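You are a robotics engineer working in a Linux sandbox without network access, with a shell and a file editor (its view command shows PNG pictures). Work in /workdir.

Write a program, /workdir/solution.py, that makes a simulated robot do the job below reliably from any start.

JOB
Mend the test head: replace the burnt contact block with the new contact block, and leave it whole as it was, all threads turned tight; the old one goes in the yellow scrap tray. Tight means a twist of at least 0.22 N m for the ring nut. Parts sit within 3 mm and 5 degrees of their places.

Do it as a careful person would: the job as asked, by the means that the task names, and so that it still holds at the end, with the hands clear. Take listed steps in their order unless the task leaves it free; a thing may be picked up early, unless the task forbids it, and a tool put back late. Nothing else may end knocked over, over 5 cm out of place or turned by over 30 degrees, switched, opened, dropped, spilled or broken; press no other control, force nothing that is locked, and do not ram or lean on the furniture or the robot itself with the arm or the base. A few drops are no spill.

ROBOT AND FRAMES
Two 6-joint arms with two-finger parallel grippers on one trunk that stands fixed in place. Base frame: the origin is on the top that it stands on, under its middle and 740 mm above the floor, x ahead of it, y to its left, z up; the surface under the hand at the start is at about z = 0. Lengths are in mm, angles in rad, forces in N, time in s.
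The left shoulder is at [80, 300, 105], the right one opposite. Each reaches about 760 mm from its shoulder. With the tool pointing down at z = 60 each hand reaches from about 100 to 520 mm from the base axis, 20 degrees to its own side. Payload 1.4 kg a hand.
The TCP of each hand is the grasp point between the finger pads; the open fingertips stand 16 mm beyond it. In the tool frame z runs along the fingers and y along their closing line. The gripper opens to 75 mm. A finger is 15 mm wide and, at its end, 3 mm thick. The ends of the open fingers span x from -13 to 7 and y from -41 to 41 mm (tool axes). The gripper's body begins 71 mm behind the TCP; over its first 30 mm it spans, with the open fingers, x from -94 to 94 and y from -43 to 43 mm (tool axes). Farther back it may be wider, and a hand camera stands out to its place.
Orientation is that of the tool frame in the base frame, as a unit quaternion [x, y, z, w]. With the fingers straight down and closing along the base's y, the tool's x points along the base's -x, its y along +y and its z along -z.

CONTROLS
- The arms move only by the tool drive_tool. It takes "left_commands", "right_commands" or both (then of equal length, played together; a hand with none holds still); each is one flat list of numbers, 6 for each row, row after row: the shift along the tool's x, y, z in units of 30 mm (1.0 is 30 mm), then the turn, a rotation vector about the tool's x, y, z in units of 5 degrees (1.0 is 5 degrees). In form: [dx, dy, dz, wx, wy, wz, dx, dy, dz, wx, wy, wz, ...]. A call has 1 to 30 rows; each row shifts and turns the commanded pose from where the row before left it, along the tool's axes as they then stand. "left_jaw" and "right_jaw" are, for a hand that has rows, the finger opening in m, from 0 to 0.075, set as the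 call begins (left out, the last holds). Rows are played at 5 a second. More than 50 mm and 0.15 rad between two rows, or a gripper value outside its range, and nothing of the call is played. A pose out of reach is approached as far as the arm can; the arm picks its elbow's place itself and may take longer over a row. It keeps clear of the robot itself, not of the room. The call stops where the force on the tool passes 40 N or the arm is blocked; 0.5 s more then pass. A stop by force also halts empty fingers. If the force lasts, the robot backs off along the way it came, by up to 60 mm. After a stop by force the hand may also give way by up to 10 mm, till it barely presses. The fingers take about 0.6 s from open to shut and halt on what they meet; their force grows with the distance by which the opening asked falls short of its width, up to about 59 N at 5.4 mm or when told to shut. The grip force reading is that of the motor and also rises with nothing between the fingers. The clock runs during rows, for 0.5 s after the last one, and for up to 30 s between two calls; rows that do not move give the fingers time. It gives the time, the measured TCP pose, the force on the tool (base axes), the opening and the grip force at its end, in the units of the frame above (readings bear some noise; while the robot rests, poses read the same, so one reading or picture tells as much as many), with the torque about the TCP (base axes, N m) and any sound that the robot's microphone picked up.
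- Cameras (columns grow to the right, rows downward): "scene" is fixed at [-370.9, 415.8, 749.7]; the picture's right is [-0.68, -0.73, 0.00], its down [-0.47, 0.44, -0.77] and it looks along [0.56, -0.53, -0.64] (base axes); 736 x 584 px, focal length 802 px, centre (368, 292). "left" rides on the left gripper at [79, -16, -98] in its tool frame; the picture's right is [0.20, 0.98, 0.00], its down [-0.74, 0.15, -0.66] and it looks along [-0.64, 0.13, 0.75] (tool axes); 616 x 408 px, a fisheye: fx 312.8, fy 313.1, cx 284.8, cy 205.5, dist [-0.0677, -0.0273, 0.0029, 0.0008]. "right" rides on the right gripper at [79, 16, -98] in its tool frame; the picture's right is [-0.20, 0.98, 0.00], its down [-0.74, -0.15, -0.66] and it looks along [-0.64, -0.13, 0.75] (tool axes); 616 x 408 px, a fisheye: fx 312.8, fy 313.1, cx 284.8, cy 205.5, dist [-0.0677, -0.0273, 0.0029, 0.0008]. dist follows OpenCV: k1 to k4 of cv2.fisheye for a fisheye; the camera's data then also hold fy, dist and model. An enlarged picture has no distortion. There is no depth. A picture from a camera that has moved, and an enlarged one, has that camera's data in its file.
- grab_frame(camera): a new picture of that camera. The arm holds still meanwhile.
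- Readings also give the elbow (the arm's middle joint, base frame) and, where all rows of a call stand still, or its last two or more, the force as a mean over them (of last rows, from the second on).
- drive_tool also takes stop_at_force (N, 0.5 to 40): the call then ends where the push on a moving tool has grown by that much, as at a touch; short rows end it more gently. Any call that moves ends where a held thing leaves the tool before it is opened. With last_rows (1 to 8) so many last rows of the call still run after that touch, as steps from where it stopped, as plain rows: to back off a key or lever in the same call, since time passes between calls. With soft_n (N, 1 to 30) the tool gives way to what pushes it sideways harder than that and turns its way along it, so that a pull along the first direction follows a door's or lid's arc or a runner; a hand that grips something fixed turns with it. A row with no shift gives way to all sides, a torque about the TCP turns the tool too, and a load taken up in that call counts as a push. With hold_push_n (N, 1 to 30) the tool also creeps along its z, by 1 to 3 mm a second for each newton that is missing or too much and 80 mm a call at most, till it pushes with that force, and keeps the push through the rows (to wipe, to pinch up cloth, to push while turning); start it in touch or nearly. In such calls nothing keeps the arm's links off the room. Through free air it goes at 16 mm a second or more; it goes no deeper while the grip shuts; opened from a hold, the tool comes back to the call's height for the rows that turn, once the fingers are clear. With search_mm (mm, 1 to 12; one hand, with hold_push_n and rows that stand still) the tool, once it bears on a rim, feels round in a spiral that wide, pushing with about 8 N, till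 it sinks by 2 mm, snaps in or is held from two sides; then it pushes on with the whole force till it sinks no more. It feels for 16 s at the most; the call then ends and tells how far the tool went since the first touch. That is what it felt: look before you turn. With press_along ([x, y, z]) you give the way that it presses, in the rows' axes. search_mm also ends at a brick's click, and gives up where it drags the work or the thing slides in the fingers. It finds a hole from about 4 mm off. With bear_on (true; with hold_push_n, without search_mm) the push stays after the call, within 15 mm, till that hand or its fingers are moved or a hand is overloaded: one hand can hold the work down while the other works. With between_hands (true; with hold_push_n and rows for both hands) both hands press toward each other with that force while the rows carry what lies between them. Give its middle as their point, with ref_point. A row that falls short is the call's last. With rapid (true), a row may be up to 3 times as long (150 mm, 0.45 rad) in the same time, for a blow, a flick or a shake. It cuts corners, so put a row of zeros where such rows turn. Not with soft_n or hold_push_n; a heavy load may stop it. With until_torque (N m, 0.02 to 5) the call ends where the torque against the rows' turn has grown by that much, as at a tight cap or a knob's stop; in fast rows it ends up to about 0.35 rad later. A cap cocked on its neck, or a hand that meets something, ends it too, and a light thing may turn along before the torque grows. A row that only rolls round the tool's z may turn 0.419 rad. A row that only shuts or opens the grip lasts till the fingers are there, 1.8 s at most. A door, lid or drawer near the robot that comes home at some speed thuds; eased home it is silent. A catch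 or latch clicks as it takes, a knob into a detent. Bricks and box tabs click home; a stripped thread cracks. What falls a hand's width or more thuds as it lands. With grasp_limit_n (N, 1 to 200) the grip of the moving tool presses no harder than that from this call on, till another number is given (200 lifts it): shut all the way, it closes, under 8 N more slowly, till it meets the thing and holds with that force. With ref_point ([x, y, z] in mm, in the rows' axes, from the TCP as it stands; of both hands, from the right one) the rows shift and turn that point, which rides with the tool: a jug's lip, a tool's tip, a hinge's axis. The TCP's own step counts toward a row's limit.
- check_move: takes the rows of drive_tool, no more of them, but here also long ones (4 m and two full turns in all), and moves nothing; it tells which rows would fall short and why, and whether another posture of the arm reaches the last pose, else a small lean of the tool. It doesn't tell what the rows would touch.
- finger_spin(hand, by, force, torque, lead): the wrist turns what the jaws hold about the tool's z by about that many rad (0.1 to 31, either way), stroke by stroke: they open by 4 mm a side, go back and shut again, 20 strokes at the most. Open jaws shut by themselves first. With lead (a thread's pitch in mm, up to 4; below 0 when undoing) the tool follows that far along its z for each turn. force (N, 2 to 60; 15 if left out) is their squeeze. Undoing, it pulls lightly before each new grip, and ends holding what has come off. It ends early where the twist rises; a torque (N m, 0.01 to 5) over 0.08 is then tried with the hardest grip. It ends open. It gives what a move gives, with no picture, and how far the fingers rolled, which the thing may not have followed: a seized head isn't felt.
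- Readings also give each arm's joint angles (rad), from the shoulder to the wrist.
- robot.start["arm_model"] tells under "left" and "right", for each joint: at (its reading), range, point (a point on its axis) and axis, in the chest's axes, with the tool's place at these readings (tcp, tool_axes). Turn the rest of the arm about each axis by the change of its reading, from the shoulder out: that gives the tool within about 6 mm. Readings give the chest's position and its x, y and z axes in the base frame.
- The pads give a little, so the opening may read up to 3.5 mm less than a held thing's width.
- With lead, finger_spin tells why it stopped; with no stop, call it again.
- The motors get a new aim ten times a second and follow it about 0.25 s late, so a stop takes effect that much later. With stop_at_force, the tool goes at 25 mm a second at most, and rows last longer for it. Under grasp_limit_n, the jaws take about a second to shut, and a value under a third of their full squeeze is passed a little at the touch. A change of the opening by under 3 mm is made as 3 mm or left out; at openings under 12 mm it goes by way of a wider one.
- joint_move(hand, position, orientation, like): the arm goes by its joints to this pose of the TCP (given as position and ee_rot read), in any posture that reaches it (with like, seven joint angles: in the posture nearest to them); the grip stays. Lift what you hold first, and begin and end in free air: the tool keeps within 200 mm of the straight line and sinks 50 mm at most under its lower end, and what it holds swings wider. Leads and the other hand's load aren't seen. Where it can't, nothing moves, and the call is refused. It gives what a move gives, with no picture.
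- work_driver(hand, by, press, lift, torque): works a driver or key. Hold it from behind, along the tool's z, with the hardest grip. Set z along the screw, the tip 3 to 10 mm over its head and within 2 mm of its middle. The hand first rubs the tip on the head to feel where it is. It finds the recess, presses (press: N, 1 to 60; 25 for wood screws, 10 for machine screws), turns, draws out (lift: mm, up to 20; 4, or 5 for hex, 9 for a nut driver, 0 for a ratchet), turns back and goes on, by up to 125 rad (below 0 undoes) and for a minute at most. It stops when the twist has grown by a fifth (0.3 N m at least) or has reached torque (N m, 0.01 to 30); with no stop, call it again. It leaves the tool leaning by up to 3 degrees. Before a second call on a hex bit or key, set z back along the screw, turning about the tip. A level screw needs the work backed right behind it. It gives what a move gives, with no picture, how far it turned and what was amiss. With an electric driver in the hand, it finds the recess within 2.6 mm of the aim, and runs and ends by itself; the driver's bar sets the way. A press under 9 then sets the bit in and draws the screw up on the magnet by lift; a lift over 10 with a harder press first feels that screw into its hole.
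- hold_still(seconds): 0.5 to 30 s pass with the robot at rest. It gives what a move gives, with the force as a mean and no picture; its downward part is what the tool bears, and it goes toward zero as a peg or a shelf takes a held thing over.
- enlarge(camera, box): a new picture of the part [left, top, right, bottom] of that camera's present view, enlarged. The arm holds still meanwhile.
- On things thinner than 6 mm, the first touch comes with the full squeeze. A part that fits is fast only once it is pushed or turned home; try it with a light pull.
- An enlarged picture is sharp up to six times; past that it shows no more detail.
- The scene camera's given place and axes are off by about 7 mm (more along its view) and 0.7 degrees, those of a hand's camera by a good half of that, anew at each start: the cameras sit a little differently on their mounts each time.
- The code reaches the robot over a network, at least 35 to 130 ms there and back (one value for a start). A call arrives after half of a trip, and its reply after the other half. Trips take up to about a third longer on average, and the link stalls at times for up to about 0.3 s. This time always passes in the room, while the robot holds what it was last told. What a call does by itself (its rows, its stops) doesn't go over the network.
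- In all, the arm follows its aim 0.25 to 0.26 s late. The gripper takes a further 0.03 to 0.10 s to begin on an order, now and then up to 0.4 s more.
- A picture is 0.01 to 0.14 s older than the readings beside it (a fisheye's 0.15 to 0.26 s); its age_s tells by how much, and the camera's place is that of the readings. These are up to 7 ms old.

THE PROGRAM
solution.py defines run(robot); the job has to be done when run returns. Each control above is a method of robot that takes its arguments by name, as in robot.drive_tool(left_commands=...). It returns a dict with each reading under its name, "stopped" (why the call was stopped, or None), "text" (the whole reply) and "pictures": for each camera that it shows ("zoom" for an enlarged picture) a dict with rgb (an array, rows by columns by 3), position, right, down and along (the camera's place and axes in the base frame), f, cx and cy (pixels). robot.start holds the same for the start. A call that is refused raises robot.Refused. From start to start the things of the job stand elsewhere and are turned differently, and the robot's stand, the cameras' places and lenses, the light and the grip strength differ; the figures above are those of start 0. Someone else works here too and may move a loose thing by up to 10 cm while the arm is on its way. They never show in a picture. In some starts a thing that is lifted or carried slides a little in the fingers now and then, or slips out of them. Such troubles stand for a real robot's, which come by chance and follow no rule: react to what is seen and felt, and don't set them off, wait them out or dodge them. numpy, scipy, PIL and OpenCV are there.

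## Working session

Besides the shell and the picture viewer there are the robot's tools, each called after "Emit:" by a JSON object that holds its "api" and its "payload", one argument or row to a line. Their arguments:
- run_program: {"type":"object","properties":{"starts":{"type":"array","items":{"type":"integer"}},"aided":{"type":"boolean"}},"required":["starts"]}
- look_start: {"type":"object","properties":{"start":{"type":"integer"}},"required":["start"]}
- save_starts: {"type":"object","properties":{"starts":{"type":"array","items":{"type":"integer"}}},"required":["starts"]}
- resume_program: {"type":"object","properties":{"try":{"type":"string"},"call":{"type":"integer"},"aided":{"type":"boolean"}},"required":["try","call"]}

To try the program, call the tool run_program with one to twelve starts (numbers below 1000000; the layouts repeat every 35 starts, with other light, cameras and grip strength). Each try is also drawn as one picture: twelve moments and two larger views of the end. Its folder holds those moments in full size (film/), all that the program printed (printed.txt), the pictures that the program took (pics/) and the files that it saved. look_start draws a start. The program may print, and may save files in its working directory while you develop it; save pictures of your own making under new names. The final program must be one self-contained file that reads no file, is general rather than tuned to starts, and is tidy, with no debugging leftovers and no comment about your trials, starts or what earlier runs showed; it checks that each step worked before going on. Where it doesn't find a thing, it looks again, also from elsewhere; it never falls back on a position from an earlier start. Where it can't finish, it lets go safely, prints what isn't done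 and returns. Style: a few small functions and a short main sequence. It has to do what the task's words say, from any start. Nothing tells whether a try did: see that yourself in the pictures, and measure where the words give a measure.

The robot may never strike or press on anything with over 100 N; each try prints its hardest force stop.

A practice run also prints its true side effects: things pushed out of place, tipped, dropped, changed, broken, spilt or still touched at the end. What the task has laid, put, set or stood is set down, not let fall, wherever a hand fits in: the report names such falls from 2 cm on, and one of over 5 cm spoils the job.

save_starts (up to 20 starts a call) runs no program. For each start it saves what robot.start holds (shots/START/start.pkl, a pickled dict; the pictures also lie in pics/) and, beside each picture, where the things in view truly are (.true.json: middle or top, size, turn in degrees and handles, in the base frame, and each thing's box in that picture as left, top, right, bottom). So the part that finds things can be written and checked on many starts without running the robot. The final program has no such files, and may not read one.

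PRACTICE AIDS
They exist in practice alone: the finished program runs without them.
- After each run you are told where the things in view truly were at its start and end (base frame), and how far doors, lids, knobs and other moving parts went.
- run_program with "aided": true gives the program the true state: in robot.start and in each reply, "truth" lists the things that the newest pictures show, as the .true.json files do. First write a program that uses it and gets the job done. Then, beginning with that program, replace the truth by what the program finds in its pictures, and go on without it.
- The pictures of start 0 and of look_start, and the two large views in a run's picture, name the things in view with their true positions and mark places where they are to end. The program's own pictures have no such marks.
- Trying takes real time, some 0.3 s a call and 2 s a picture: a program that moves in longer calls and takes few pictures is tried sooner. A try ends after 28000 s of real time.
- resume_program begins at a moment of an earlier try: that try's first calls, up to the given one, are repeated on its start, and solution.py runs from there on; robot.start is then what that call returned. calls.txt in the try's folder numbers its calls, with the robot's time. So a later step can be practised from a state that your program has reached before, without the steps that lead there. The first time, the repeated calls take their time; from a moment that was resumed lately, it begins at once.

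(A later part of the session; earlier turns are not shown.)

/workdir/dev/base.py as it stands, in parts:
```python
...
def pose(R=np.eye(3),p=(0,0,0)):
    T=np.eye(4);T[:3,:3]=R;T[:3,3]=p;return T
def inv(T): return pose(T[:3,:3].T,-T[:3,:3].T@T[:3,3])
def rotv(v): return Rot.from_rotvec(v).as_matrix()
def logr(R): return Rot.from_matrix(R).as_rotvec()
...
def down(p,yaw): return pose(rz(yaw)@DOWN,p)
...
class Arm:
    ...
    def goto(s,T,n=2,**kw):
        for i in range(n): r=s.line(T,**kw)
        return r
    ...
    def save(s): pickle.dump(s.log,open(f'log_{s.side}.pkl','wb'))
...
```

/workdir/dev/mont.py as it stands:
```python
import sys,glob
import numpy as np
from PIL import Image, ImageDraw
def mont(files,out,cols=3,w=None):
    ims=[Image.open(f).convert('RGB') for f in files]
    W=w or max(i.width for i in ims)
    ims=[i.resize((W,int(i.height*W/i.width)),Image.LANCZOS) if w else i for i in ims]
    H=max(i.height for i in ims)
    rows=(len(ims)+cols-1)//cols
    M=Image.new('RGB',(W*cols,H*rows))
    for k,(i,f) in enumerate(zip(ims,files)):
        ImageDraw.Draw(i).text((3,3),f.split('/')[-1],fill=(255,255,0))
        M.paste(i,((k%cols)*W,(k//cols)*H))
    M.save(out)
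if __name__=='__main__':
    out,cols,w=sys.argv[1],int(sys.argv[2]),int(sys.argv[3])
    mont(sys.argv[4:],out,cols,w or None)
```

```bash
cd /workdir; ls runs/006_start3/pics/*.png | tr '\n' ' '; P=runs/006_start3/pics; python3 dev/mont.py dev/m.png 3 616 $P/001_left.png $P/003_left.png $P/015_left.png $P/002_zoom.png $P/021_zoom.png $P/022_zoom.png $P/023_zoom.png $P/024_zoom.png $P/025_zoom.png
```

```text
runs/006_start3/pics/000_left.png runs/006_start3/pics/000_right.png runs/006_start3/pics/000_scene.png runs/006_start3/pics/004_left.png runs/006_start3/pics/005_zoom.png runs/006_start3/pics/009_left.png runs/006_start3/pics/010_zoom.png runs/006_start3/pics/013_left.png runs/006_start3/pics/014_zoom.png runs/006_start3/pics/018_left.png runs/006_start3/pics/019_zoom.png runs/006_start3/pics/022_left.png runs/006_start3/pics/023_zoom.png runs/006_start3/pics/026_left.png runs/006_start3/pics/027_zoom.png runs/006_start3/pics/031_left.png runs/006_start3/pics/032_zoom.png runs/006_start3/pics/035_left.png runs/006_start3/pics/036_zoom.png runs/006_start3/pics/040_left.png runs/006_start3/pics/041_zoom.png runs/006_start3/pics/044_left.png runs/006_start3/pics/045_zoom.png runs/006_start3/pics/046_zoom.png runs/006_start3/pics/048_zoom.png runs/006_start3/pics/051_zoom.png runs/006_start3/pics/053_zoom.png runs/006_start3/pics/055_zoom.png Traceback (most recent call last):
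  File "/workdir/dev/mont.py", line 17, in <module>
    mont(sys.argv[4:],out,cols,w or None)
    ~~~~^^^^^^^^^^^^^^^^^^^^^^^^^^^^^^^^^
  File "/workdir/dev/mont.py", line 5, in mont
    ims=[Image.open(f).convert('RGB') for f in files]
         ~~~~~~~~~~^^^
    fp = builtins.open(filename, "rb")
FileNotFoundError: [Errno 2] No such file or directory: 'runs/006_start3/pics/001_left.png'
```

View /workdir/dev/m.png

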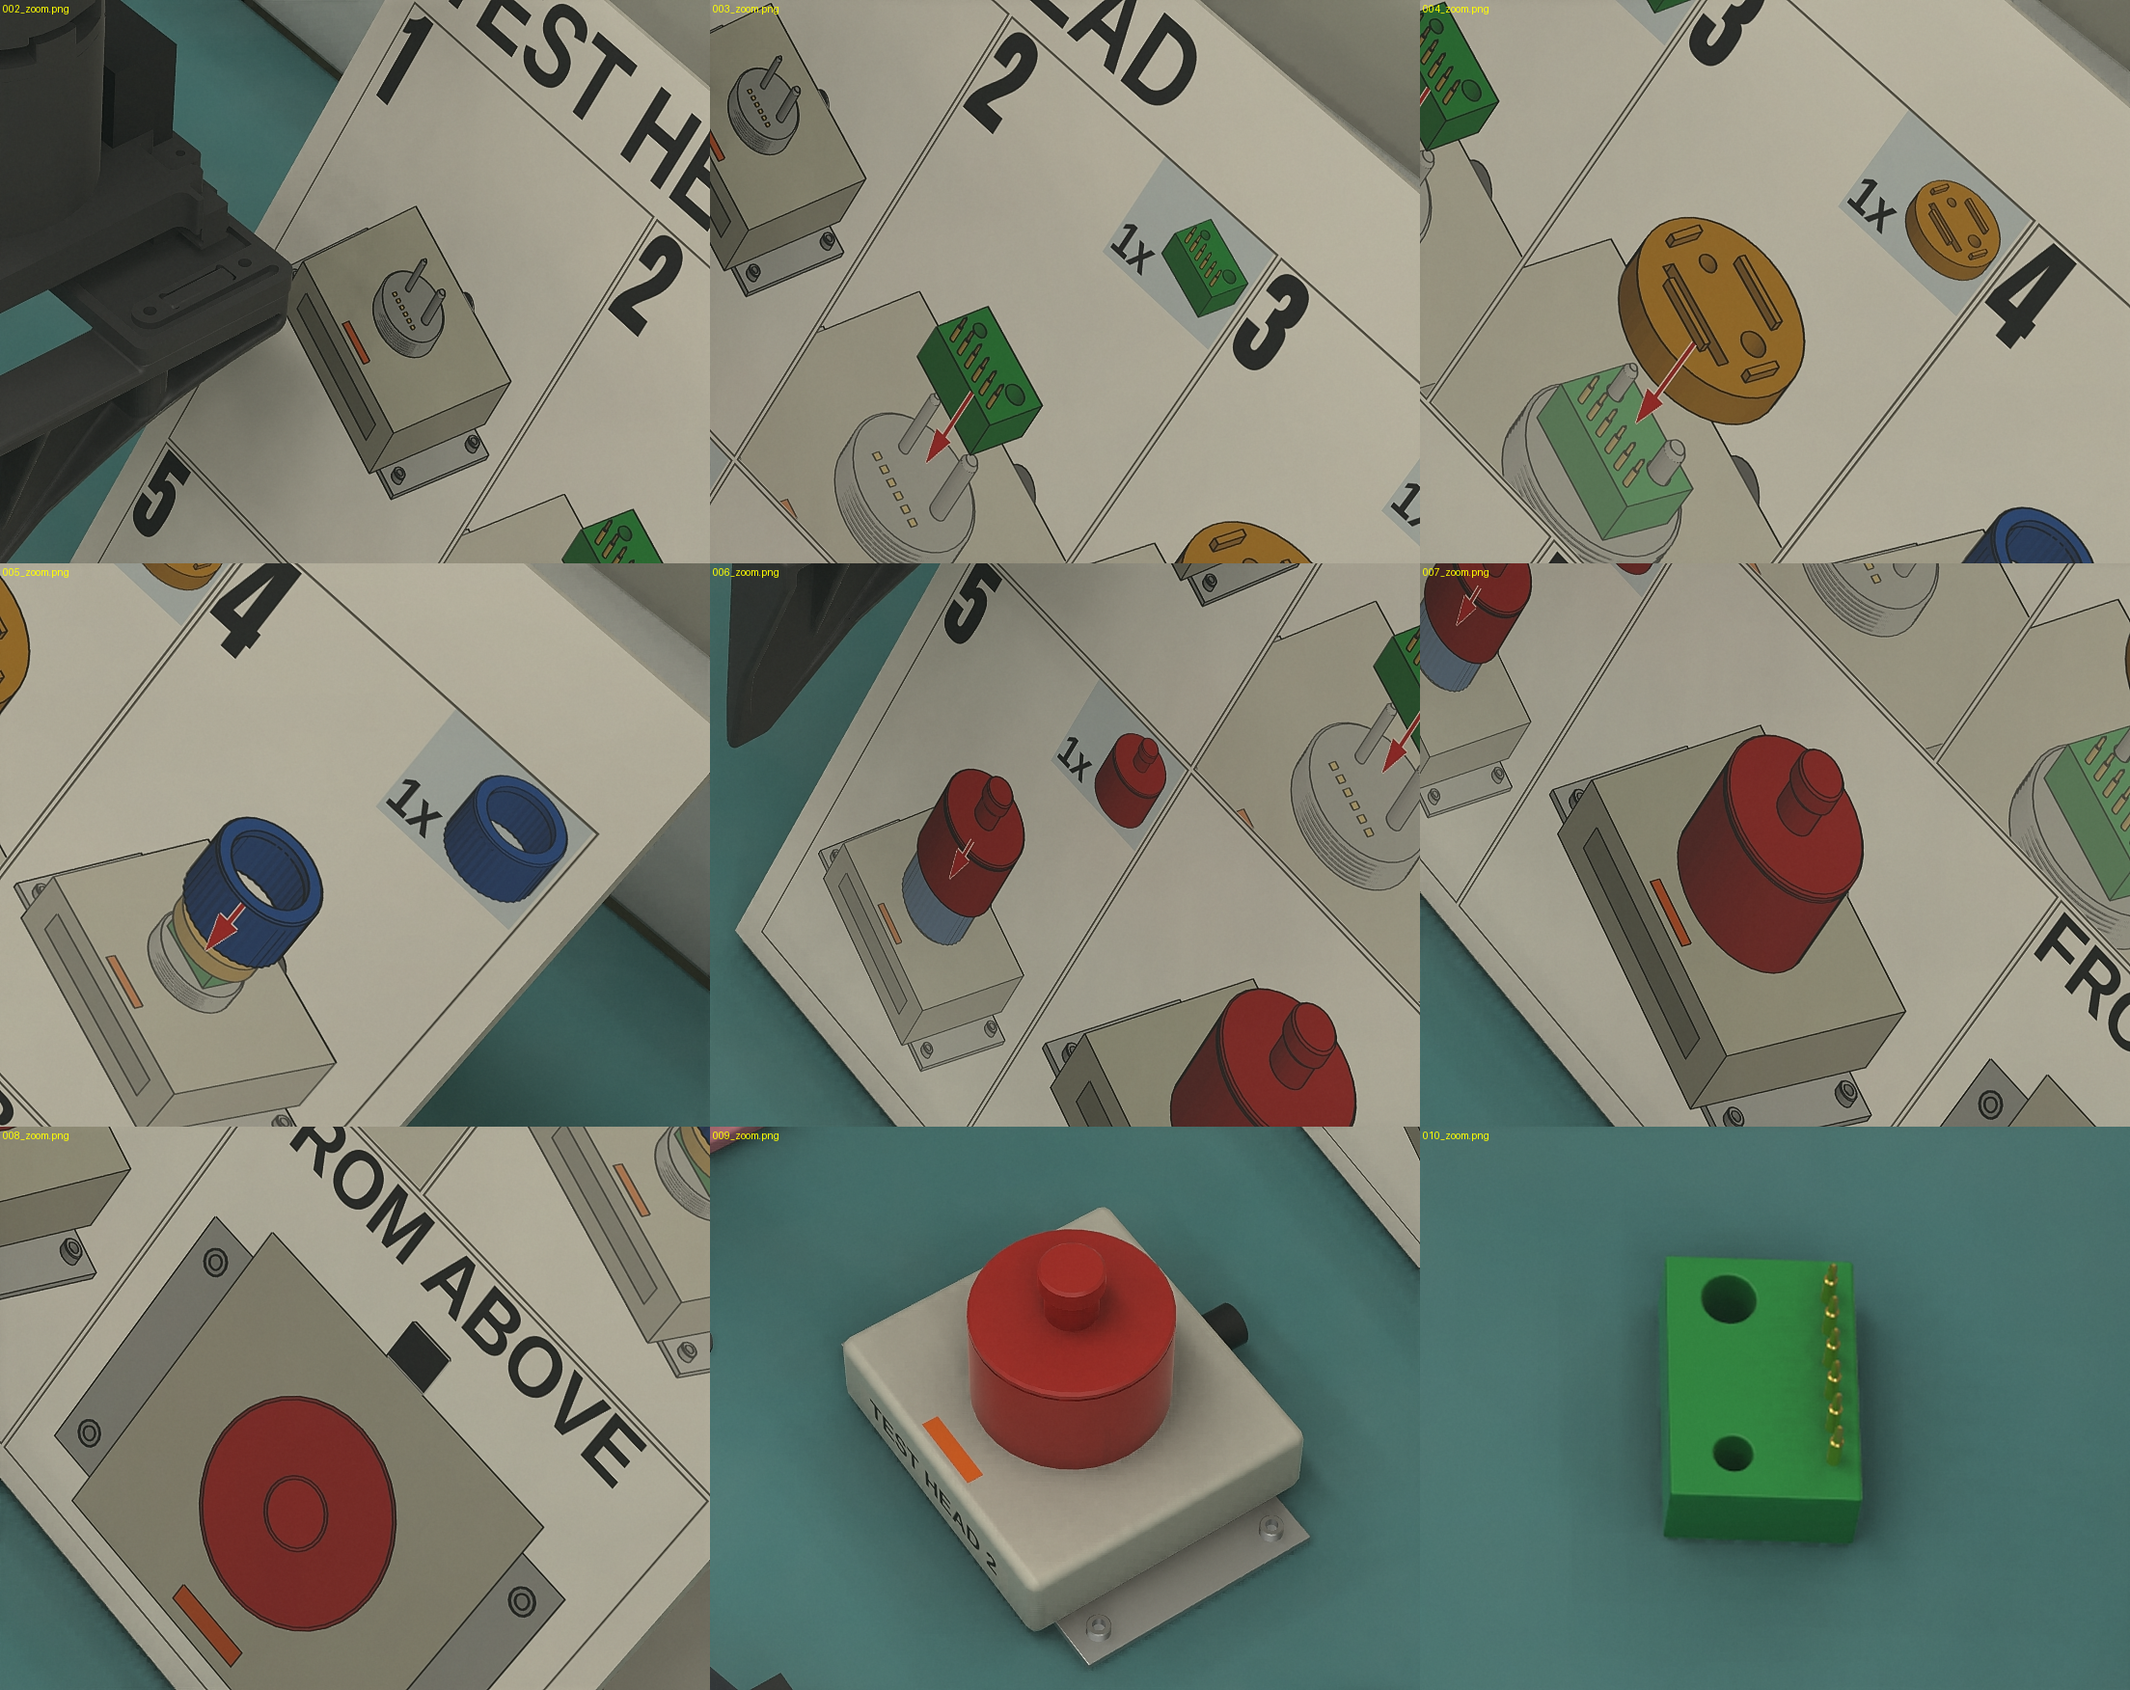

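```bash
cd /workdir; P=runs/006_start3/pics; rm dev/m.png; python3 dev/mont.py dev/m.png 3 520 $P/004_left.png $P/009_left.png $P/035_left.png $P/005_zoom.png $P/046_zoom.png $P/048_zoom.png $P/051_zoom.png $P/053_zoom.png $P/055_zoom.png
```

```text
(no output)
```

View /workdir/dev/m.png

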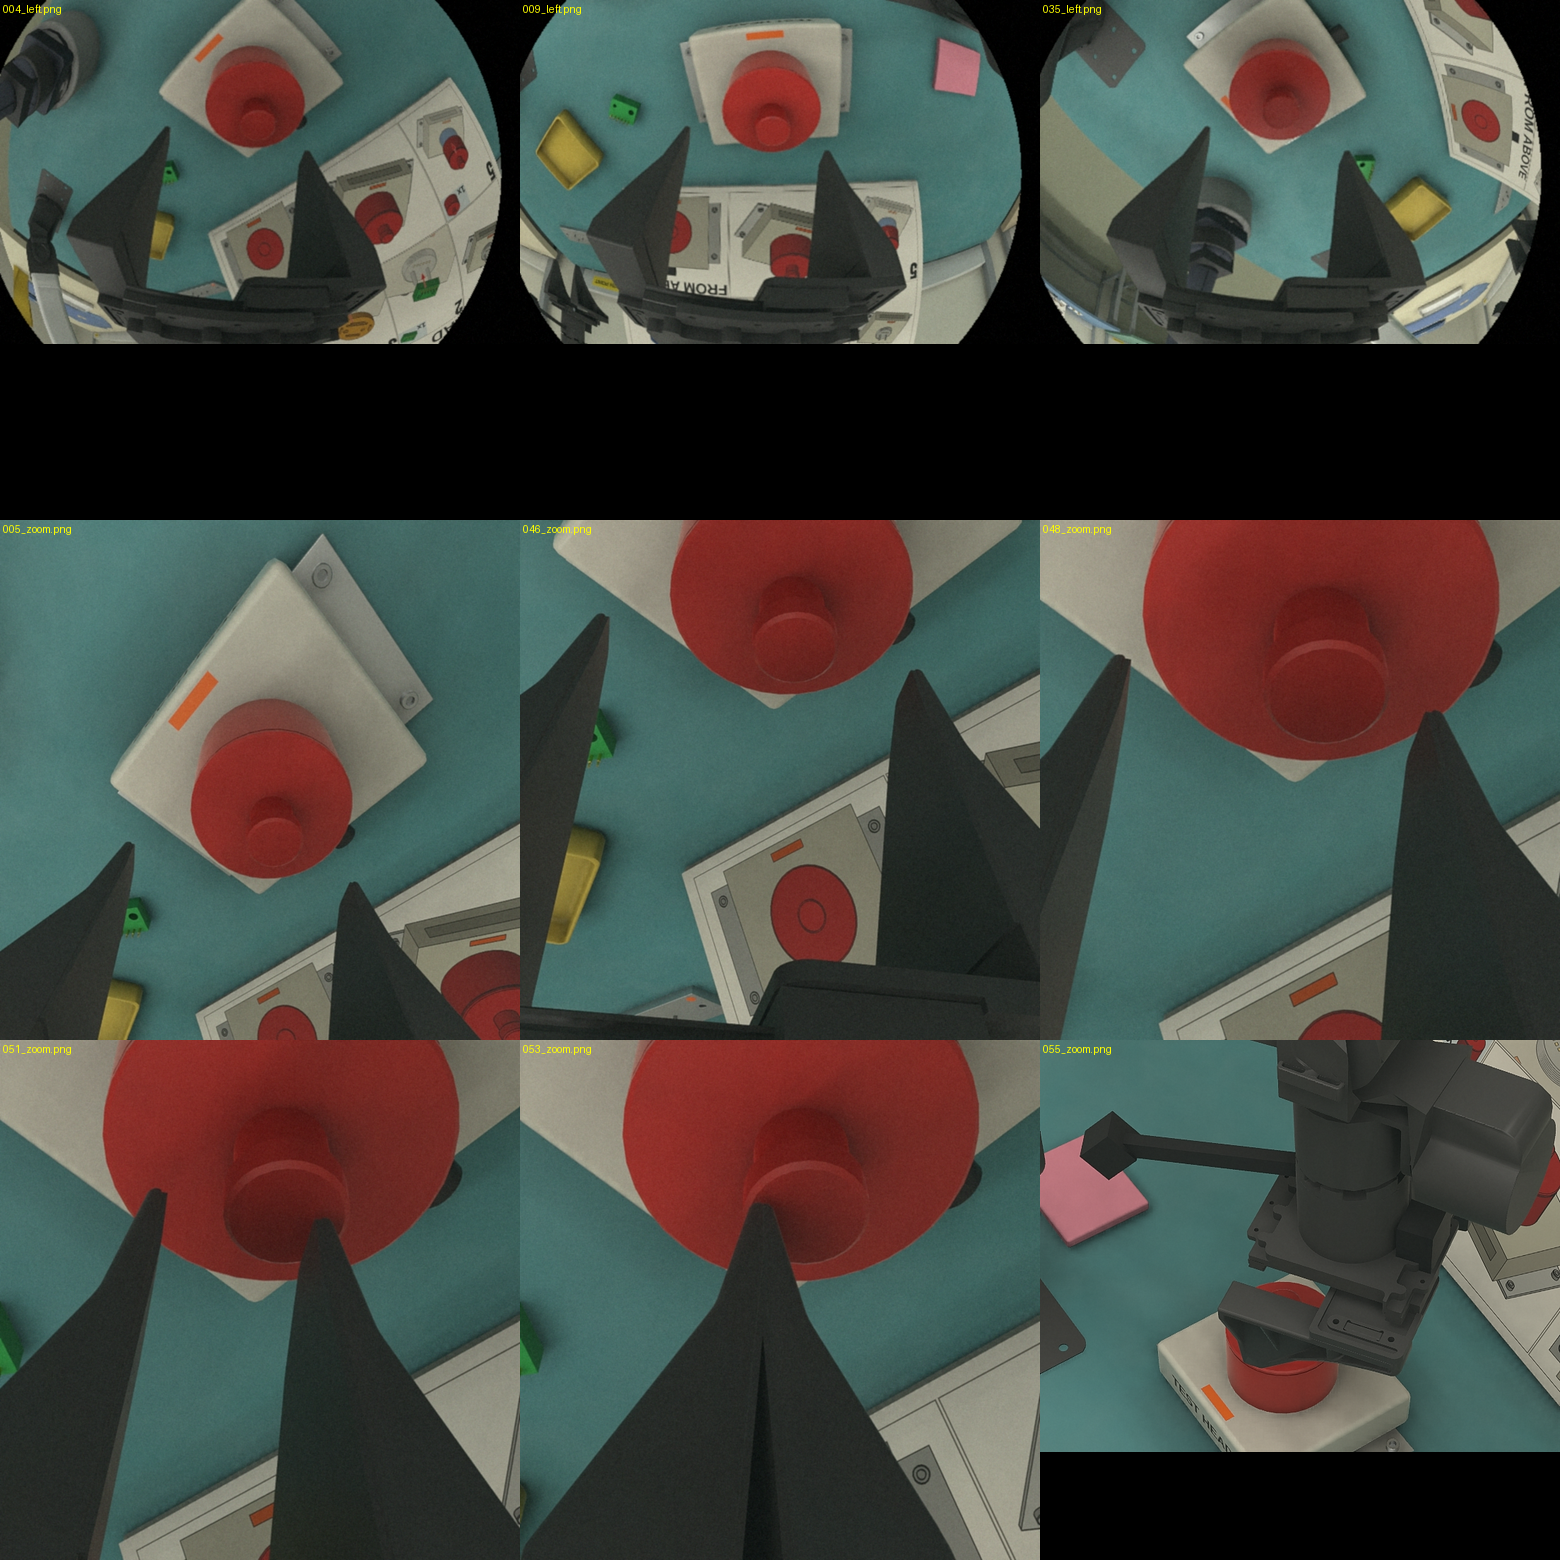

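```bash
cd /workdir; cat > dev/vis.py <<'E'
from base import *
from scipy.ndimage import map_coordinates
class View:
    def __init__(s,pic):
        s.rgb=pic['rgb'];s.f=np.array([pic['f'],pic.get('fy',pic['f'])]);s.c=np.array([pic['cx'],pic['cy']]);s.k=pic.get('dist')
        R=np.array([pic['right'],pic['down'],pic['along']],float).T
        s.T=pose(Rot.from_matrix(R).as_matrix(),pic['position']);s.eye=s.T[:3,3]
        s.img=cv2.GaussianBlur(s.rgb.astype(np.float32),(0,0),.8);s.masks={}
    def plane(s,P):
        Q=(np.asarray(P,float)-s.eye)@s.T[:3,:3]
        return Q[...,:2]/np.maximum(Q[...,2:],1e-3)
    def bend(s,a): return a*(1+sum(k*a**(2*i+2) for i,k in enumerate(s.k)))
    def px(s,P):
        u=s.plane(P)
        if s.k is not None:
            r=np.linalg.norm(u,axis=-1,keepdims=True)+1e-9
            u=u*s.bend(np.minimum(np.arctan(r),1.4))/r
        return u*s.f+s.c-.5
    def ray(s,px):
        u=(np.asarray(px,float)+.5-s.c)/s.f
        if s.k is not None:
            r=np.linalg.norm(u,axis=-1,keepdims=True)+1e-9;a=np.linspace(0,1.3,400)
            u=u*np.tan(np.interp(r,s.bend(a),a))/r
        return np.concatenate([u,np.ones_like(u[...,:1])],-1)@s.T[:3,:3].T
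    def hit(s,px,z):
        d=s.ray(px);return s.eye+d*(z-s.eye[2])/d[...,2:]
    def mask(s,name):
        if name not in s.masks: s.masks[name]=classify(s.img,name).astype(np.float32)
        return s.masks[name]
def classify(img,name):
    if name[0]=='!': return ~classify(img,name[1:])
    h,sat,v=cv2.split(cv2.cvtColor(img/255,cv2.COLOR_RGB2HSV))
    lo,hi,s0,s1,v0,v1=COLOURS[name]
    return ((h-lo)%360<=hi-lo)&(sat>=s0)&(sat<=s1)&(v>=v0)&(v<=v1)
COLOURS=dict(table=(155,205,.22,1,.12,1),red=(-15,10,.55,1,.12,1),stripe=(10,32,.55,1,.4,1),pale=(0,360,0,.25,.27,1),
  green=(105,152,.45,1,.12,1),blue=(207,245,.45,1,.1,1),amber=(22,46,.6,1,.2,1),yellow=(42,62,.55,1,.2,1),dark=(0,360,0,1,0,.25),finger=(0,360,0,.3,0,.3))
def cyl(r,z0,z1=None,r1=None,at=(0,0),n=48):
    a=np.arange(n)*2*np.pi/n
    ring=lambda r,z:np.c_[at[0]+r*np.cos(a),at[1]+r*np.sin(a),np.full(n,z)]
    return ring(r,z0) if z1 is None else np.r_[ring(r,z0),ring(r if r1 is None else r1,z1)]
def box(xs,ys,zs,r=0):
    C=np.array([(x,y,z) for x in xs for y in ys for z in zs],float)
    if not r: return C
    S=np.sign(C-C.mean(0));a=np.linspace(0,np.pi/2,6)
    D=np.array([(np.cos(u)*np.cos(v),np.sin(u)*np.cos(v),np.sin(v)) for u in a for v in a])
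    return (C[:,None]+S[:,None]*(D-1)*r).reshape(-1,3)
def app(T,P): return np.asarray(P)@T[:3,:3].T+T[:3,3]
def outline(view,X,model,step):
    """samples: solid index, vertex a, b, t"""
    hulls=[]
    for V,*_ in model:
        u=view.plane(app(X,V)).astype(np.float32)*view.f[0]
        u=u.astype(np.float32);i=cv2.convexHull(u,returnPoints=False).ravel();hulls.append((i,u[i]))
    out=[]
    for k,((V,cin,cout,*opt),(i,u)) in enumerate(zip(model,hulls)):
        if cin is None or len(i)<3: continue
        L=np.linalg.norm(np.roll(u,-1,0)-u,axis=1);cum=np.r_[0,np.cumsum(L)]
        d=np.linspace(0,cum[-1],int(np.clip(cum[-1]/step,10,300)),endpoint=False)+.01
        e=np.searchsorted(cum,d)-1;t=(d-cum[e])/L[e];e2=(e+1)%len(i)
        p=u[e]+(u[e2]-u[e])*t[:,None];keep=np.ones(len(p),bool)
        for j in range(k):
            w=hulls[j][1];E=np.roll(w,-1,0)-w;E=E/(np.linalg.norm(E,axis=1,keepdims=True)+1e-9)
            dd=(p[:,None,1]-w[:,1])*E[:,0]-(p[:,None,0]-w[:,0])*E[:,1]
            keep&=dd.min(1)<-2
        out.append(np.c_[np.full(len(p),k),i[e],i[e2],t][keep])
    return np.concatenate(out)
def points(model,S):
    off=np.cumsum([0]+[len(m[0]) for m in model]);V=np.concatenate([m[0] for m in model])
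    k=S[:,0].astype(int);A=V[off[k]+S[:,1].astype(int)];B=V[off[k]+S[:,2].astype(int)]
    return A+(B-A)*S[:,3:4],(B-A)/np.linalg.norm(B-A,axis=1,keepdims=True)
def sample(img,p): return cv2.remap(img,p[...,0].astype(np.float32),p[...,1].astype(np.float32),cv2.INTER_LINEAR,borderMode=cv2.BORDER_CONSTANT,borderValue=0)
def measure(view,X,model,reach,step=5):
    S=outline(view,X,model,step);P,D=points(model,S)
    p=view.px(app(X,P));t=view.px(app(X,P+D*.1))-p;t/=np.linalg.norm(t,axis=1,keepdims=True)+1e-12
    n=np.c_[t[:,1],-t[:,0]];W=4;o=np.arange(-reach-W,reach+W+1)
    line=p[:,None]+n[:,None]*o[None,:,None]
    cin=np.zeros(line.shape[:2]);cout=cin.copy()
    for k,(V,a,b,*_) in enumerate(model):
        m=S[:,0]==k
        if m.any(): cin[m]=sample(view.mask(a),line[m]);cout[m]=sample(view.mask(b),line[m])
    L=2*reach+1
    score=np.minimum(sum(cin[:,j:j+L] for j in range(W)),sum(cout[:,W+1+j:W+1+j+L] for j in range(W)))/W
    score=score+.1*(sum(cin[:,j:j+L]+cout[:,W+1+j:W+1+j+L] for j in range(W))/W-2)
    best=np.argmax(score-.25*np.abs(o[W:-W])/reach,1);ok=score[np.arange(len(p)),best]>.6
    m=p+n*(best-reach)[:,None]
    oo=np.arange(-3.5,3.6,.5)
    prof=sum(sample(view.img,m[:,None]+n[:,None]*oo[None,:,None]+t[:,None]*j) for j in (-1.5,0,1.5))/3
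    dc=prof[:,-2:].mean(1)-prof[:,:2].mean(1)
    g=np.maximum(np.einsum('ijk,ik->ij',np.diff(prof,axis=1),dc),0)**2
    m=m+n*((g*(oo[1:]-.25)).sum(1)/(g.sum(1)+1e-9))[:,None]
    H,Wd=view.rgb.shape[:2];inside=(p>4).all(1)&(p<[Wd-5,H-5]).all(1)
    return S[ok&inside],m[ok&inside],n[ok&inside],inside.sum()
def step(X,d): return X@pose(rotv(d[3:]),d[:3])
def fit(view,X0,model,sigma=(20,20,20,.1,.1,.1),reaches=(30,20,12,6,4,3)):
    X=X0;sg=np.array(sigma,float)
    for reach in reaches:
        S,m,n,N=measure(view,X,model,reach)
        if len(S)<8: return X,0,99
        P,_=points(model,S);res=lambda X:((view.px(app(X,P))-m)*n).sum(1)
        for c in (1,.5,.25):
            r=res(X);J=np.array([(res(step(X,e*1e-4))-r)/1e-4 for e in np.eye(6)]).T
            w=1/(1+(r/max(reach*c*.7,.6))**2)**2/max(reach/3,1)**2
            E=inv(X0)@X;e=np.r_[E[:3,3],logr(E[:3,:3])]
            X=step(X,-np.linalg.solve(J.T@(J*w[:,None])+np.diag(sg**-2),J.T@(w*r)+e/sg**2))
    r=res(X);good=np.abs(r)<1.5
    return X,good.sum()/max(N,1),np.sqrt(np.mean(r[good]**2))
def draw(view,X,model,scale=1,im=None):
    if im is None: im=cv2.resize(view.rgb,None,fx=scale,fy=scale,interpolation=cv2.INTER_CUBIC).copy()
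    S=outline(view,X,model,5);P,_=points(model,S)
    for p in view.px(app(X,P)): cv2.circle(im,tuple(np.round(((p+.5)*scale-.5)*16).astype(int).clip(-99999,99999).tolist()),12,(255,255,0),-1,cv2.LINE_AA,4)
    return im
def sheet(ims,out,cols=3,w=None):
    if w: ims=[cv2.resize(i,(w,int(i.shape[0]*w/i.shape[1])),interpolation=cv2.INTER_AREA) for i in ims]
    H=max(i.shape[0] for i in ims);W=max(i.shape[1] for i in ims);M=np.zeros((H*((len(ims)+cols-1)//cols),W*cols,3),np.uint8)
    for k,i in enumerate(ims): M[k//cols*H:k//cols*H+i.shape[0],k%cols*W:k%cols*W+i.shape[1]]=i
    cv2.imwrite(out,M[...,::-1])
def bundle(views,Xs,make,par,free,reaches=(8,5,3,3),psig=None):
    """joint fit of poses and model parameters; make(par,i)->model"""
    par=dict(par);Xs=list(Xs);n=len(views)
    for reach in reaches:
        M=[measure(v,X,make(par,i),reach) for i,(v,X) in enumerate(zip(views,Xs))]
        for it in range(3):
            H=np.eye(6*n+len(free))*1e-4;g=np.zeros(len(H));rr=[]
            for i,(v,(S,m,nn,N)) in enumerate(zip(views,M)):
                res=lambda X,par:((v.px(app(X,points(make(par,i),S)[0]))-m)*nn).sum(1)
                r=res(Xs[i],par);rr.append(r)
                J=np.array([(res(step(Xs[i],e*1e-4),par)-r)/1e-4 for e in np.eye(6)]+[(res(Xs[i],{**par,k:par[k]+1e-3})-r)/1e-3 for k in free]).T
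                w=1/(1+(r/max(reach/3/(it+1),.5))**2)**2;ix=np.r_[6*i:6*i+6,6*n:len(H)]
                H[np.ix_(ix,ix)]+=J.T@(J*w[:,None]);g[ix]+=J.T@(w*r)
            H[6*n:,6*n:]+=np.eye(len(free))*.2
            H[:6*n,:6*n]+=np.diag(np.tile([.01,.01,.01,10,10,10],n))
            d=-np.linalg.solve(H,g);Xs=[step(X,d[6*i:6*i+6]) for i,X in enumerate(Xs)]
            for k,x in zip(free,d[6*n:]): par[k]+=x
    rr=np.concatenate(rr);print('rms',np.sqrt(np.mean(rr[abs(rr)<1.5]**2)),'in',np.mean(abs(rr)<1.5),len(rr))
    print({k:round(float(par[k]),2) for k in free},np.sqrt(np.diag(np.linalg.inv(H))[6*n:])*.4)
    return Xs,par
E
cat > dev/c1.py <<'E'
from vis import *
L=pickle.load(open('../runs/006_start3/log_left.pkl','rb'))
Z=[l for l in L if 'dist' not in l][:10]
par=dict(bx=50,by=60,bz=34,r=4,z0=3,fx=40,fy=75,fz=3,sx0=-45,sx1=-38,sy=15,hr=34,hz0=76,hz1=79,wr=33,ox=0)
def make(p,i=0):
    return [(cyl(p['hr'],p['hz0'],p['hz1']),'red','!red'),(cyl(p['wr'],p['bz'],p['hz0']),'red','!red'),
      (box((p['sx0'],p['sx1']),(-p['sy'],p['sy']),(p['bz'],)),'stripe','pale'),
      (box((p['ox']-p['bx'],p['ox']+p['bx']),(-p['by'],p['by']),(p['z0'],p['bz']),p['r']),'pale','table'),
      (box((p['ox']-p['fx'],p['ox']+p['fx']),(-p['fy'],p['fy']),(0,p['fz'])),'pale','table')]
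V=[View(z) for z in Z];Xs=[]
for v in V:
    X,q,r=fit(v,pose(p=(175,100,0)),make(par),reaches=(50,40,30,20,12,6));print(X[:3,3],np.degrees(logr(X[:3,:3])),q,r);Xs.append(X)
free=[k for k in par if k not in('hr','z0','fz')]
Xs,par=bundle(V,Xs,make,par,free,reaches=(20,12,8,5,3,3))
for X in Xs: print(X[:3,3],np.degrees(logr(X[:3,:3])))
sheet([draw(v,X,make(par)) for v,X in list(zip(V,Xs))[1:9:3]],'m.png')
E
cd dev; python3 c1.py
```

```text
[174.88 109.89  -1.63] [ 2.9   4.97 -2.1 ] 0.4396355353075171 0.6023564745592791
[172.67 108.39   6.69] [ 2.89  1.76 -2.12] 0.3796680497925311 0.47985316835860853
[172.11 108.84   7.02] [ 0.67 -0.26 -2.39] 0.39373601789709173 0.6405941441458599
[173.36 107.67   1.14] [ 2.7   0.83 -2.27] 0.33886255924170616 0.6453536770719277
[172.   111.    -1.13] [ 2.97  6.83 -2.15] 0.4245689655172414 0.6792290985698245
[174.9  107.81   8.83] [ 2.35  2.71 -2.56] 0.31865828092243187 0.5634067672054967
[170.38 109.04  -1.71] [ 2.82  6.99 -2.74] 0.45434298440979953 0.6361787258819308
[183.58 109.23  -2.82] [ 2.82 -3.17 -2.72] 0.45320197044334976 0.5331247219471429
[171.96 109.02  -1.23] [ 2.73  6.76 -2.28] 0.47415730337078654 0.5973013602676472
[172.21 108.6   -1.78] [ 2.92  5.04 -2.31] 0.4245689655172414 0.6041389343911121
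rms 0.2992701457419633 in 0.9645821804095185 3614
{'bx': 55.11, 'by': 60.14, 'bz': 34.39, 'r': 4.52, 'fx': 44.9, 'fy': 78.0, 'sx0': -50.14, 'sx1': -44.1, 'sy': 14.03, 'hz0': 74.33, 'hz1': 75.66, 'wr': 28.26, 'ox': -0.03} [0.03 0.03 0.07 0.06 0.03 0.04 0.02 0.02 0.02 0.13 0.1  0.07 0.03]
[180.37 106.85  -2.09] [ 1.03  1.72 -2.22]
[178.83 108.81  -2.41] [ 1.21  2.04 -2.28]
[177.72 109.98  -3.1 ] [ 1.27  2.08 -2.3 ]
[178.9  106.96  -2.75] [ 1.2   1.72 -2.63]
[178.85 107.93  -1.21] [ 0.98  1.99 -2.23]
[180.21 107.23  -1.29] [ 1.12  1.72 -2.62]
[177.32 105.7   -2.36] [ 1.07  1.95 -2.62]
[176.03 106.66  -3.49] [ 1.25  1.92 -2.6 ]
[179.09 105.73  -2.41] [ 1.11  1.9  -2.26]
[177.64 105.51  -2.28] [ 1.03  1.97 -2.47]
```

View /workdir/dev/m.png

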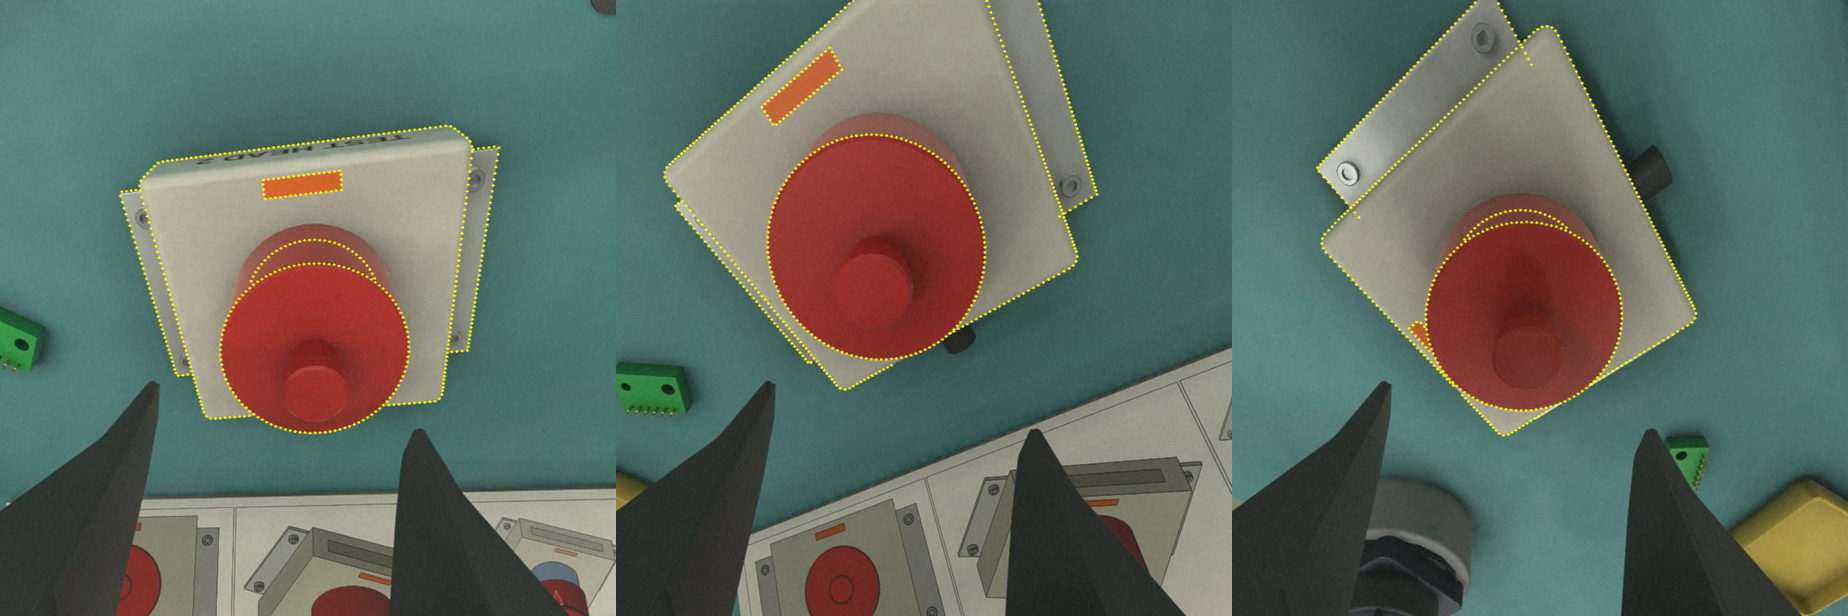

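```bash
cd /workdir; cat > solution.py <<'E'
import sys; sys.path.insert(0,'/workdir/dev')
from vis import *
def run(robot):
    a=Arm(robot,'left');sc=View(robot.start['pictures']['scene'])
    p=np.array([190,190,140.])
    a.goto(down((260,230,150),np.radians(-20)),1)
    d=p-sc.eye;az=np.arctan2(d[1],d[0]);el=np.arcsin(-d[2]/np.linalg.norm(d));print(np.degrees([az,el]))
    def snap():
        c=sc.px(app(a.T,(-15,0,-20)))
        r=robot.enlarge(camera='scene',box=[int(c[0]-62),int(c[1]-50),int(c[0]+62),int(c[1]+50)]);a.log.append(dict(r['pictures']['zoom'],T=a.T.copy(),width=a.width));a.say()
    T=down(p,az-np.pi/2);a.goto(T)
    T=T@pose(rotv([el,0,0]));print(T[:3,1]@d/np.linalg.norm(d))
    a.goto(T);snap();a.jaw(0);snap()
    a.goto(T@pose(rotv([-.4,0,0])),jaw=40);snap()
    a.goto(down(p,az-np.pi/2));a.goto(down(p,az-.3));snap()
    a.save()
E
```

```text
(no output)
```

Emit:
{"api": "run_program", "payload": {
  "starts": [6],
  "aided": true
}}

```text
start 6: the program ran to its end; ended at 16 s after 16 calls; force stops 0; side effects: none; picture: runs/007_start6/film.png
truly, at the start (base frame, mm): new contact block middle [229.0, 99.0, 10.0], turned 91.0 degrees; dust hood middle [175.0, -50.0, 66.0], turned -90.0 degrees; yellow scrap tray top [341.0, -276.0, 4.0], turned -87.0 degrees; yellow scrap tray middle [341.0, -276.0, 11.0], turned -87.0 degrees; nest plate middle [455.0, -490.0, 9.0], turned -95.0 degrees; antistatic pad middle [155.0, 170.0, 4.0], turned -90.0 degrees; leaflet middle [411.0, 48.0, 133.0], turned -105.0 degrees
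truly, at the end (base frame, mm): new contact block middle [229.0, 99.0, 10.0], turned 91.0 degrees; dust hood middle [175.0, -50.0, 66.0], turned -90.0 degrees; yellow scrap tray top [341.0, -276.0, 4.0], turned -87.0 degrees; yellow scrap tray middle [341.0, -276.0, 11.0], turned -87.0 degrees; antistatic pad middle [155.0, 170.0, 4.0], turned -90.0 degrees; nest plate middle [455.0, -490.0, 9.0], turned -95.0 degrees; leaflet middle [411.0, 48.0, 133.0], turned -105.0 degrees
[56.25 20.48]
1.0
 t6 [190.8 190.2 139.6] yaw -33.9 [-17.1   11.11] F [-0.5  0.3 -0.6] w 75.0 0.0  ["left joints allow a turn about the tool's z of: [1.92, -2.269]"]
 t8 [190.4 189.8 139.5] yaw -34.1 [-17.26  11.33] F [-0.2 -0.8  1.3] w 0.0 33.6  ["left joints allow a turn about the tool's z of: [1.92, -2.269]"]
 t10 [189.7 189.9 140.4] yaw -34.0 [ 2.02 -0.86] F [ 0.4  0.7 -1.3] w 40.0 0.2  ["left joints allow a turn about the tool's z of: [2.443, -2.094]"]
 t16 [189.  190.8 139.6] yaw 39.3 [-0.15  0.07] F [ 0.1 -0.1 -1.4] w 40.0 0.0  ["left joints allow a turn about the tool's z of: [3.665, -0.873]"]
```

```bash
cd /workdir/dev; rm m.png; cat > c2.py <<'E'
from vis import *
L=pickle.load(open('../runs/007_start6/log_left.pkl','rb'))
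ims=[]
for l in L:
    v=View(l);im=np.clip(v.rgb.astype(float)*1.8,0,255).astype(np.uint8)
    for x in range(-60,21,10):
        for z in range(-64,17,10):
            cv2.circle(im,tuple(v.px(app(l['T'],(x,0,z))).round().astype(int).tolist()),3 if (x,z)==(0,16) else 1,(255,0,0),-1)
    ims.append(im)
sheet(ims,'m.png',2)
E
python3 c2.py
```

```text
(no output)
```

View /workdir/dev/m.png

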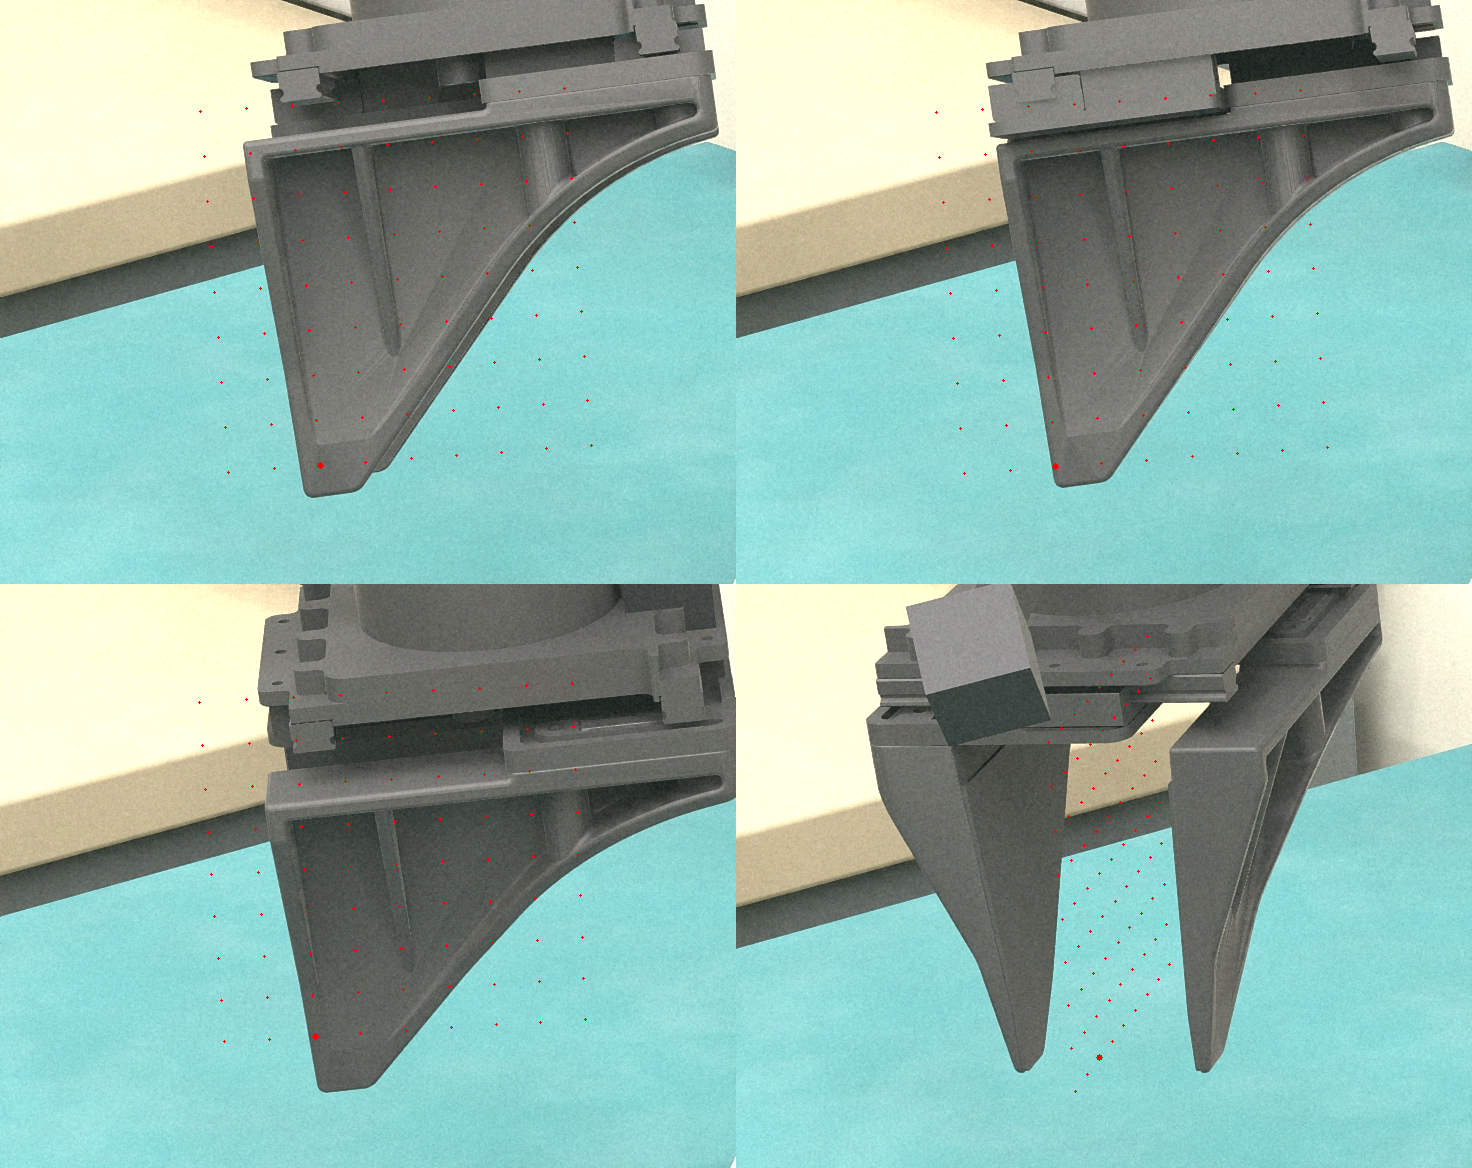

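```bash
cd /workdir/dev; rm m.png; cat > c3.py <<'E'
from vis import *
L=pickle.load(open('../runs/006_start3/log_left.pkl','rb'))
Z=[l for l in L if 'dist' not in l]
Z=[Z[i] for i in (1,7,10,11,12)]
par=dict(xf=6,xb=-5,t0=2.5,z1=4,xf1=6.6,xb1=-15,t1=5.5,xf2=8.6,xb2=-45,t2=18,yo=0,yo2=0)
def fingers(p,w):
    out=[]
    for s in (1,-1):
        sec=lambda z,xb,xf,t,yo:[(xb,s*(w/2+yo),z),(xf,s*(w/2+yo),z),(xf,s*(w/2+t),z)]
        a=sec(16,p['xb'],p['xf'],p['t0'],p['yo']);b=sec(p['z1'],p['xb1'],p['xf1'],p['t1'],p['yo']);c=sec(-30,p['xb2'],p['xf2'],p['t2'],p['yo2'])
        out+=[(np.array(a+b),'finger','!finger'),(np.array(b+c),'finger','!finger')]
    return out
for s in range(0,35):
    d=pickle.load(open(f'../shots/{s}/start.pkl','rb'))
    for side in('left','right'):
        Z.append(dict(d['pictures'][side],T=pose(Rot.from_quat(d[side+'_ee_rot']).as_matrix(),d[side+'_position']),width=d[side+'_width']))
V=[View(z) for z in Z];Xs=[]
sg=(4,4,4,.005,.005,.005)
for z,v in zip(Z,V):
    X,q,r=fit(v,z['T'],fingers(par,z['width']),sigma=sg,reaches=(40,30,20,12,6));Xs.append(X)
import vis
# alternate: poses with prior, shape by least squares
for it in range(12):
    reach=max(3,10-it);H=0;g=0;free=[k for k in par if k not in('yo',)];n=len(free);Hs=np.eye(n)*.1;gs=np.zeros(n);keep=[]
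    for i,(z,v) in enumerate(zip(Z,V)):
        S,m,nn,N=measure(v,Xs[i],fingers(par,z['width']),reach)
        res=lambda X,par:((v.px(app(X,points(fingers(par,z['width']),S)[0]))-m)*nn).sum(1)
        if len(S)<20: keep.append(None);continue
        r=res(Xs[i],par);J=np.array([(res(step(Xs[i],e*1e-4),par)-r)/1e-4 for e in np.eye(6)]+[(res(Xs[i],{**par,k:par[k]+1e-3})-r)/1e-3 for k in free]).T
        w=1/(1+(r/max(reach/3,.7))**2)**2;H=J.T@(J*w[:,None]);g=J.T@(w*r)
        E=inv(z['T'])@Xs[i];e=np.r_[E[:3,3],logr(E[:3,:3])];s2=np.array(sg)**-2.;H[:6,:6]+=np.diag(s2);g[:6]+=e*s2
        Hi=np.linalg.inv(H[:6,:6]);Hs+=H[6:,6:]-H[6:,:6]@Hi@H[:6,6:];gs+=g[6:]-H[6:,:6]@Hi@g[:6];keep.append((Hi,H[:6,6:],g[:6]))
    d=-np.linalg.solve(Hs,gs)
    for k,x in zip(free,d): par[k]+=x
    for i,k in enumerate(keep):
        if k: Xs[i]=step(Xs[i],-k[0]@(k[2]+k[1]@d))
print({k:round(float(v),2) for k,v in par.items()})
E=np.array([np.r_[(D:=inv(z['T'])@X)[:3,3],np.degrees(logr(D[:3,:3]))] for z,X in zip(Z,Xs)])
print(E[:5]);print(E[5+6]);print('left',E[5::2].mean(0),E[5::2].std(0));print('right',E[6::2].mean(0),E[6::2].std(0))
sheet([draw(V[i],Xs[i],fingers(par,Z[i]['width'])) for i in (0,3,4,5,6,10)],'m.png')
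E
python3 c3.py
```

```text
{'xf': 6.02, 'xb': -6.18, 't0': 2.74, 'z1': -10.11, 'xf1': 6.4, 'xb1': -26.17, 't1': 7.01, 'xf2': 6.08, 'xb2': -47.21, 't2': 15.54, 'yo': 0.0, 'yo2': 2.21}
[[-3.03 -1.    3.5   0.04 -0.07  0.17]
 [-3.34 -0.63  3.62 -0.04 -0.08  0.04]
 [-3.09 -0.87  3.58 -0.13 -0.21  0.04]
 [-2.85 -1.06  3.44 -0.34 -0.27 -0.09]
 [-1.05 -1.47 -0.39  0.37 -0.26  0.37]]
[-2.78 -1.45  3.54  0.13 -0.    0.05]
left [-0.13  0.32 -1.09  0.06  0.04  0.03] [3.61 2.52 3.71 0.19 0.07 0.13]
right [ 0.52  0.27 -2.9  -0.02  0.01 -0.01] [3.47 2.02 3.62 0.17 0.11 0.11]
```

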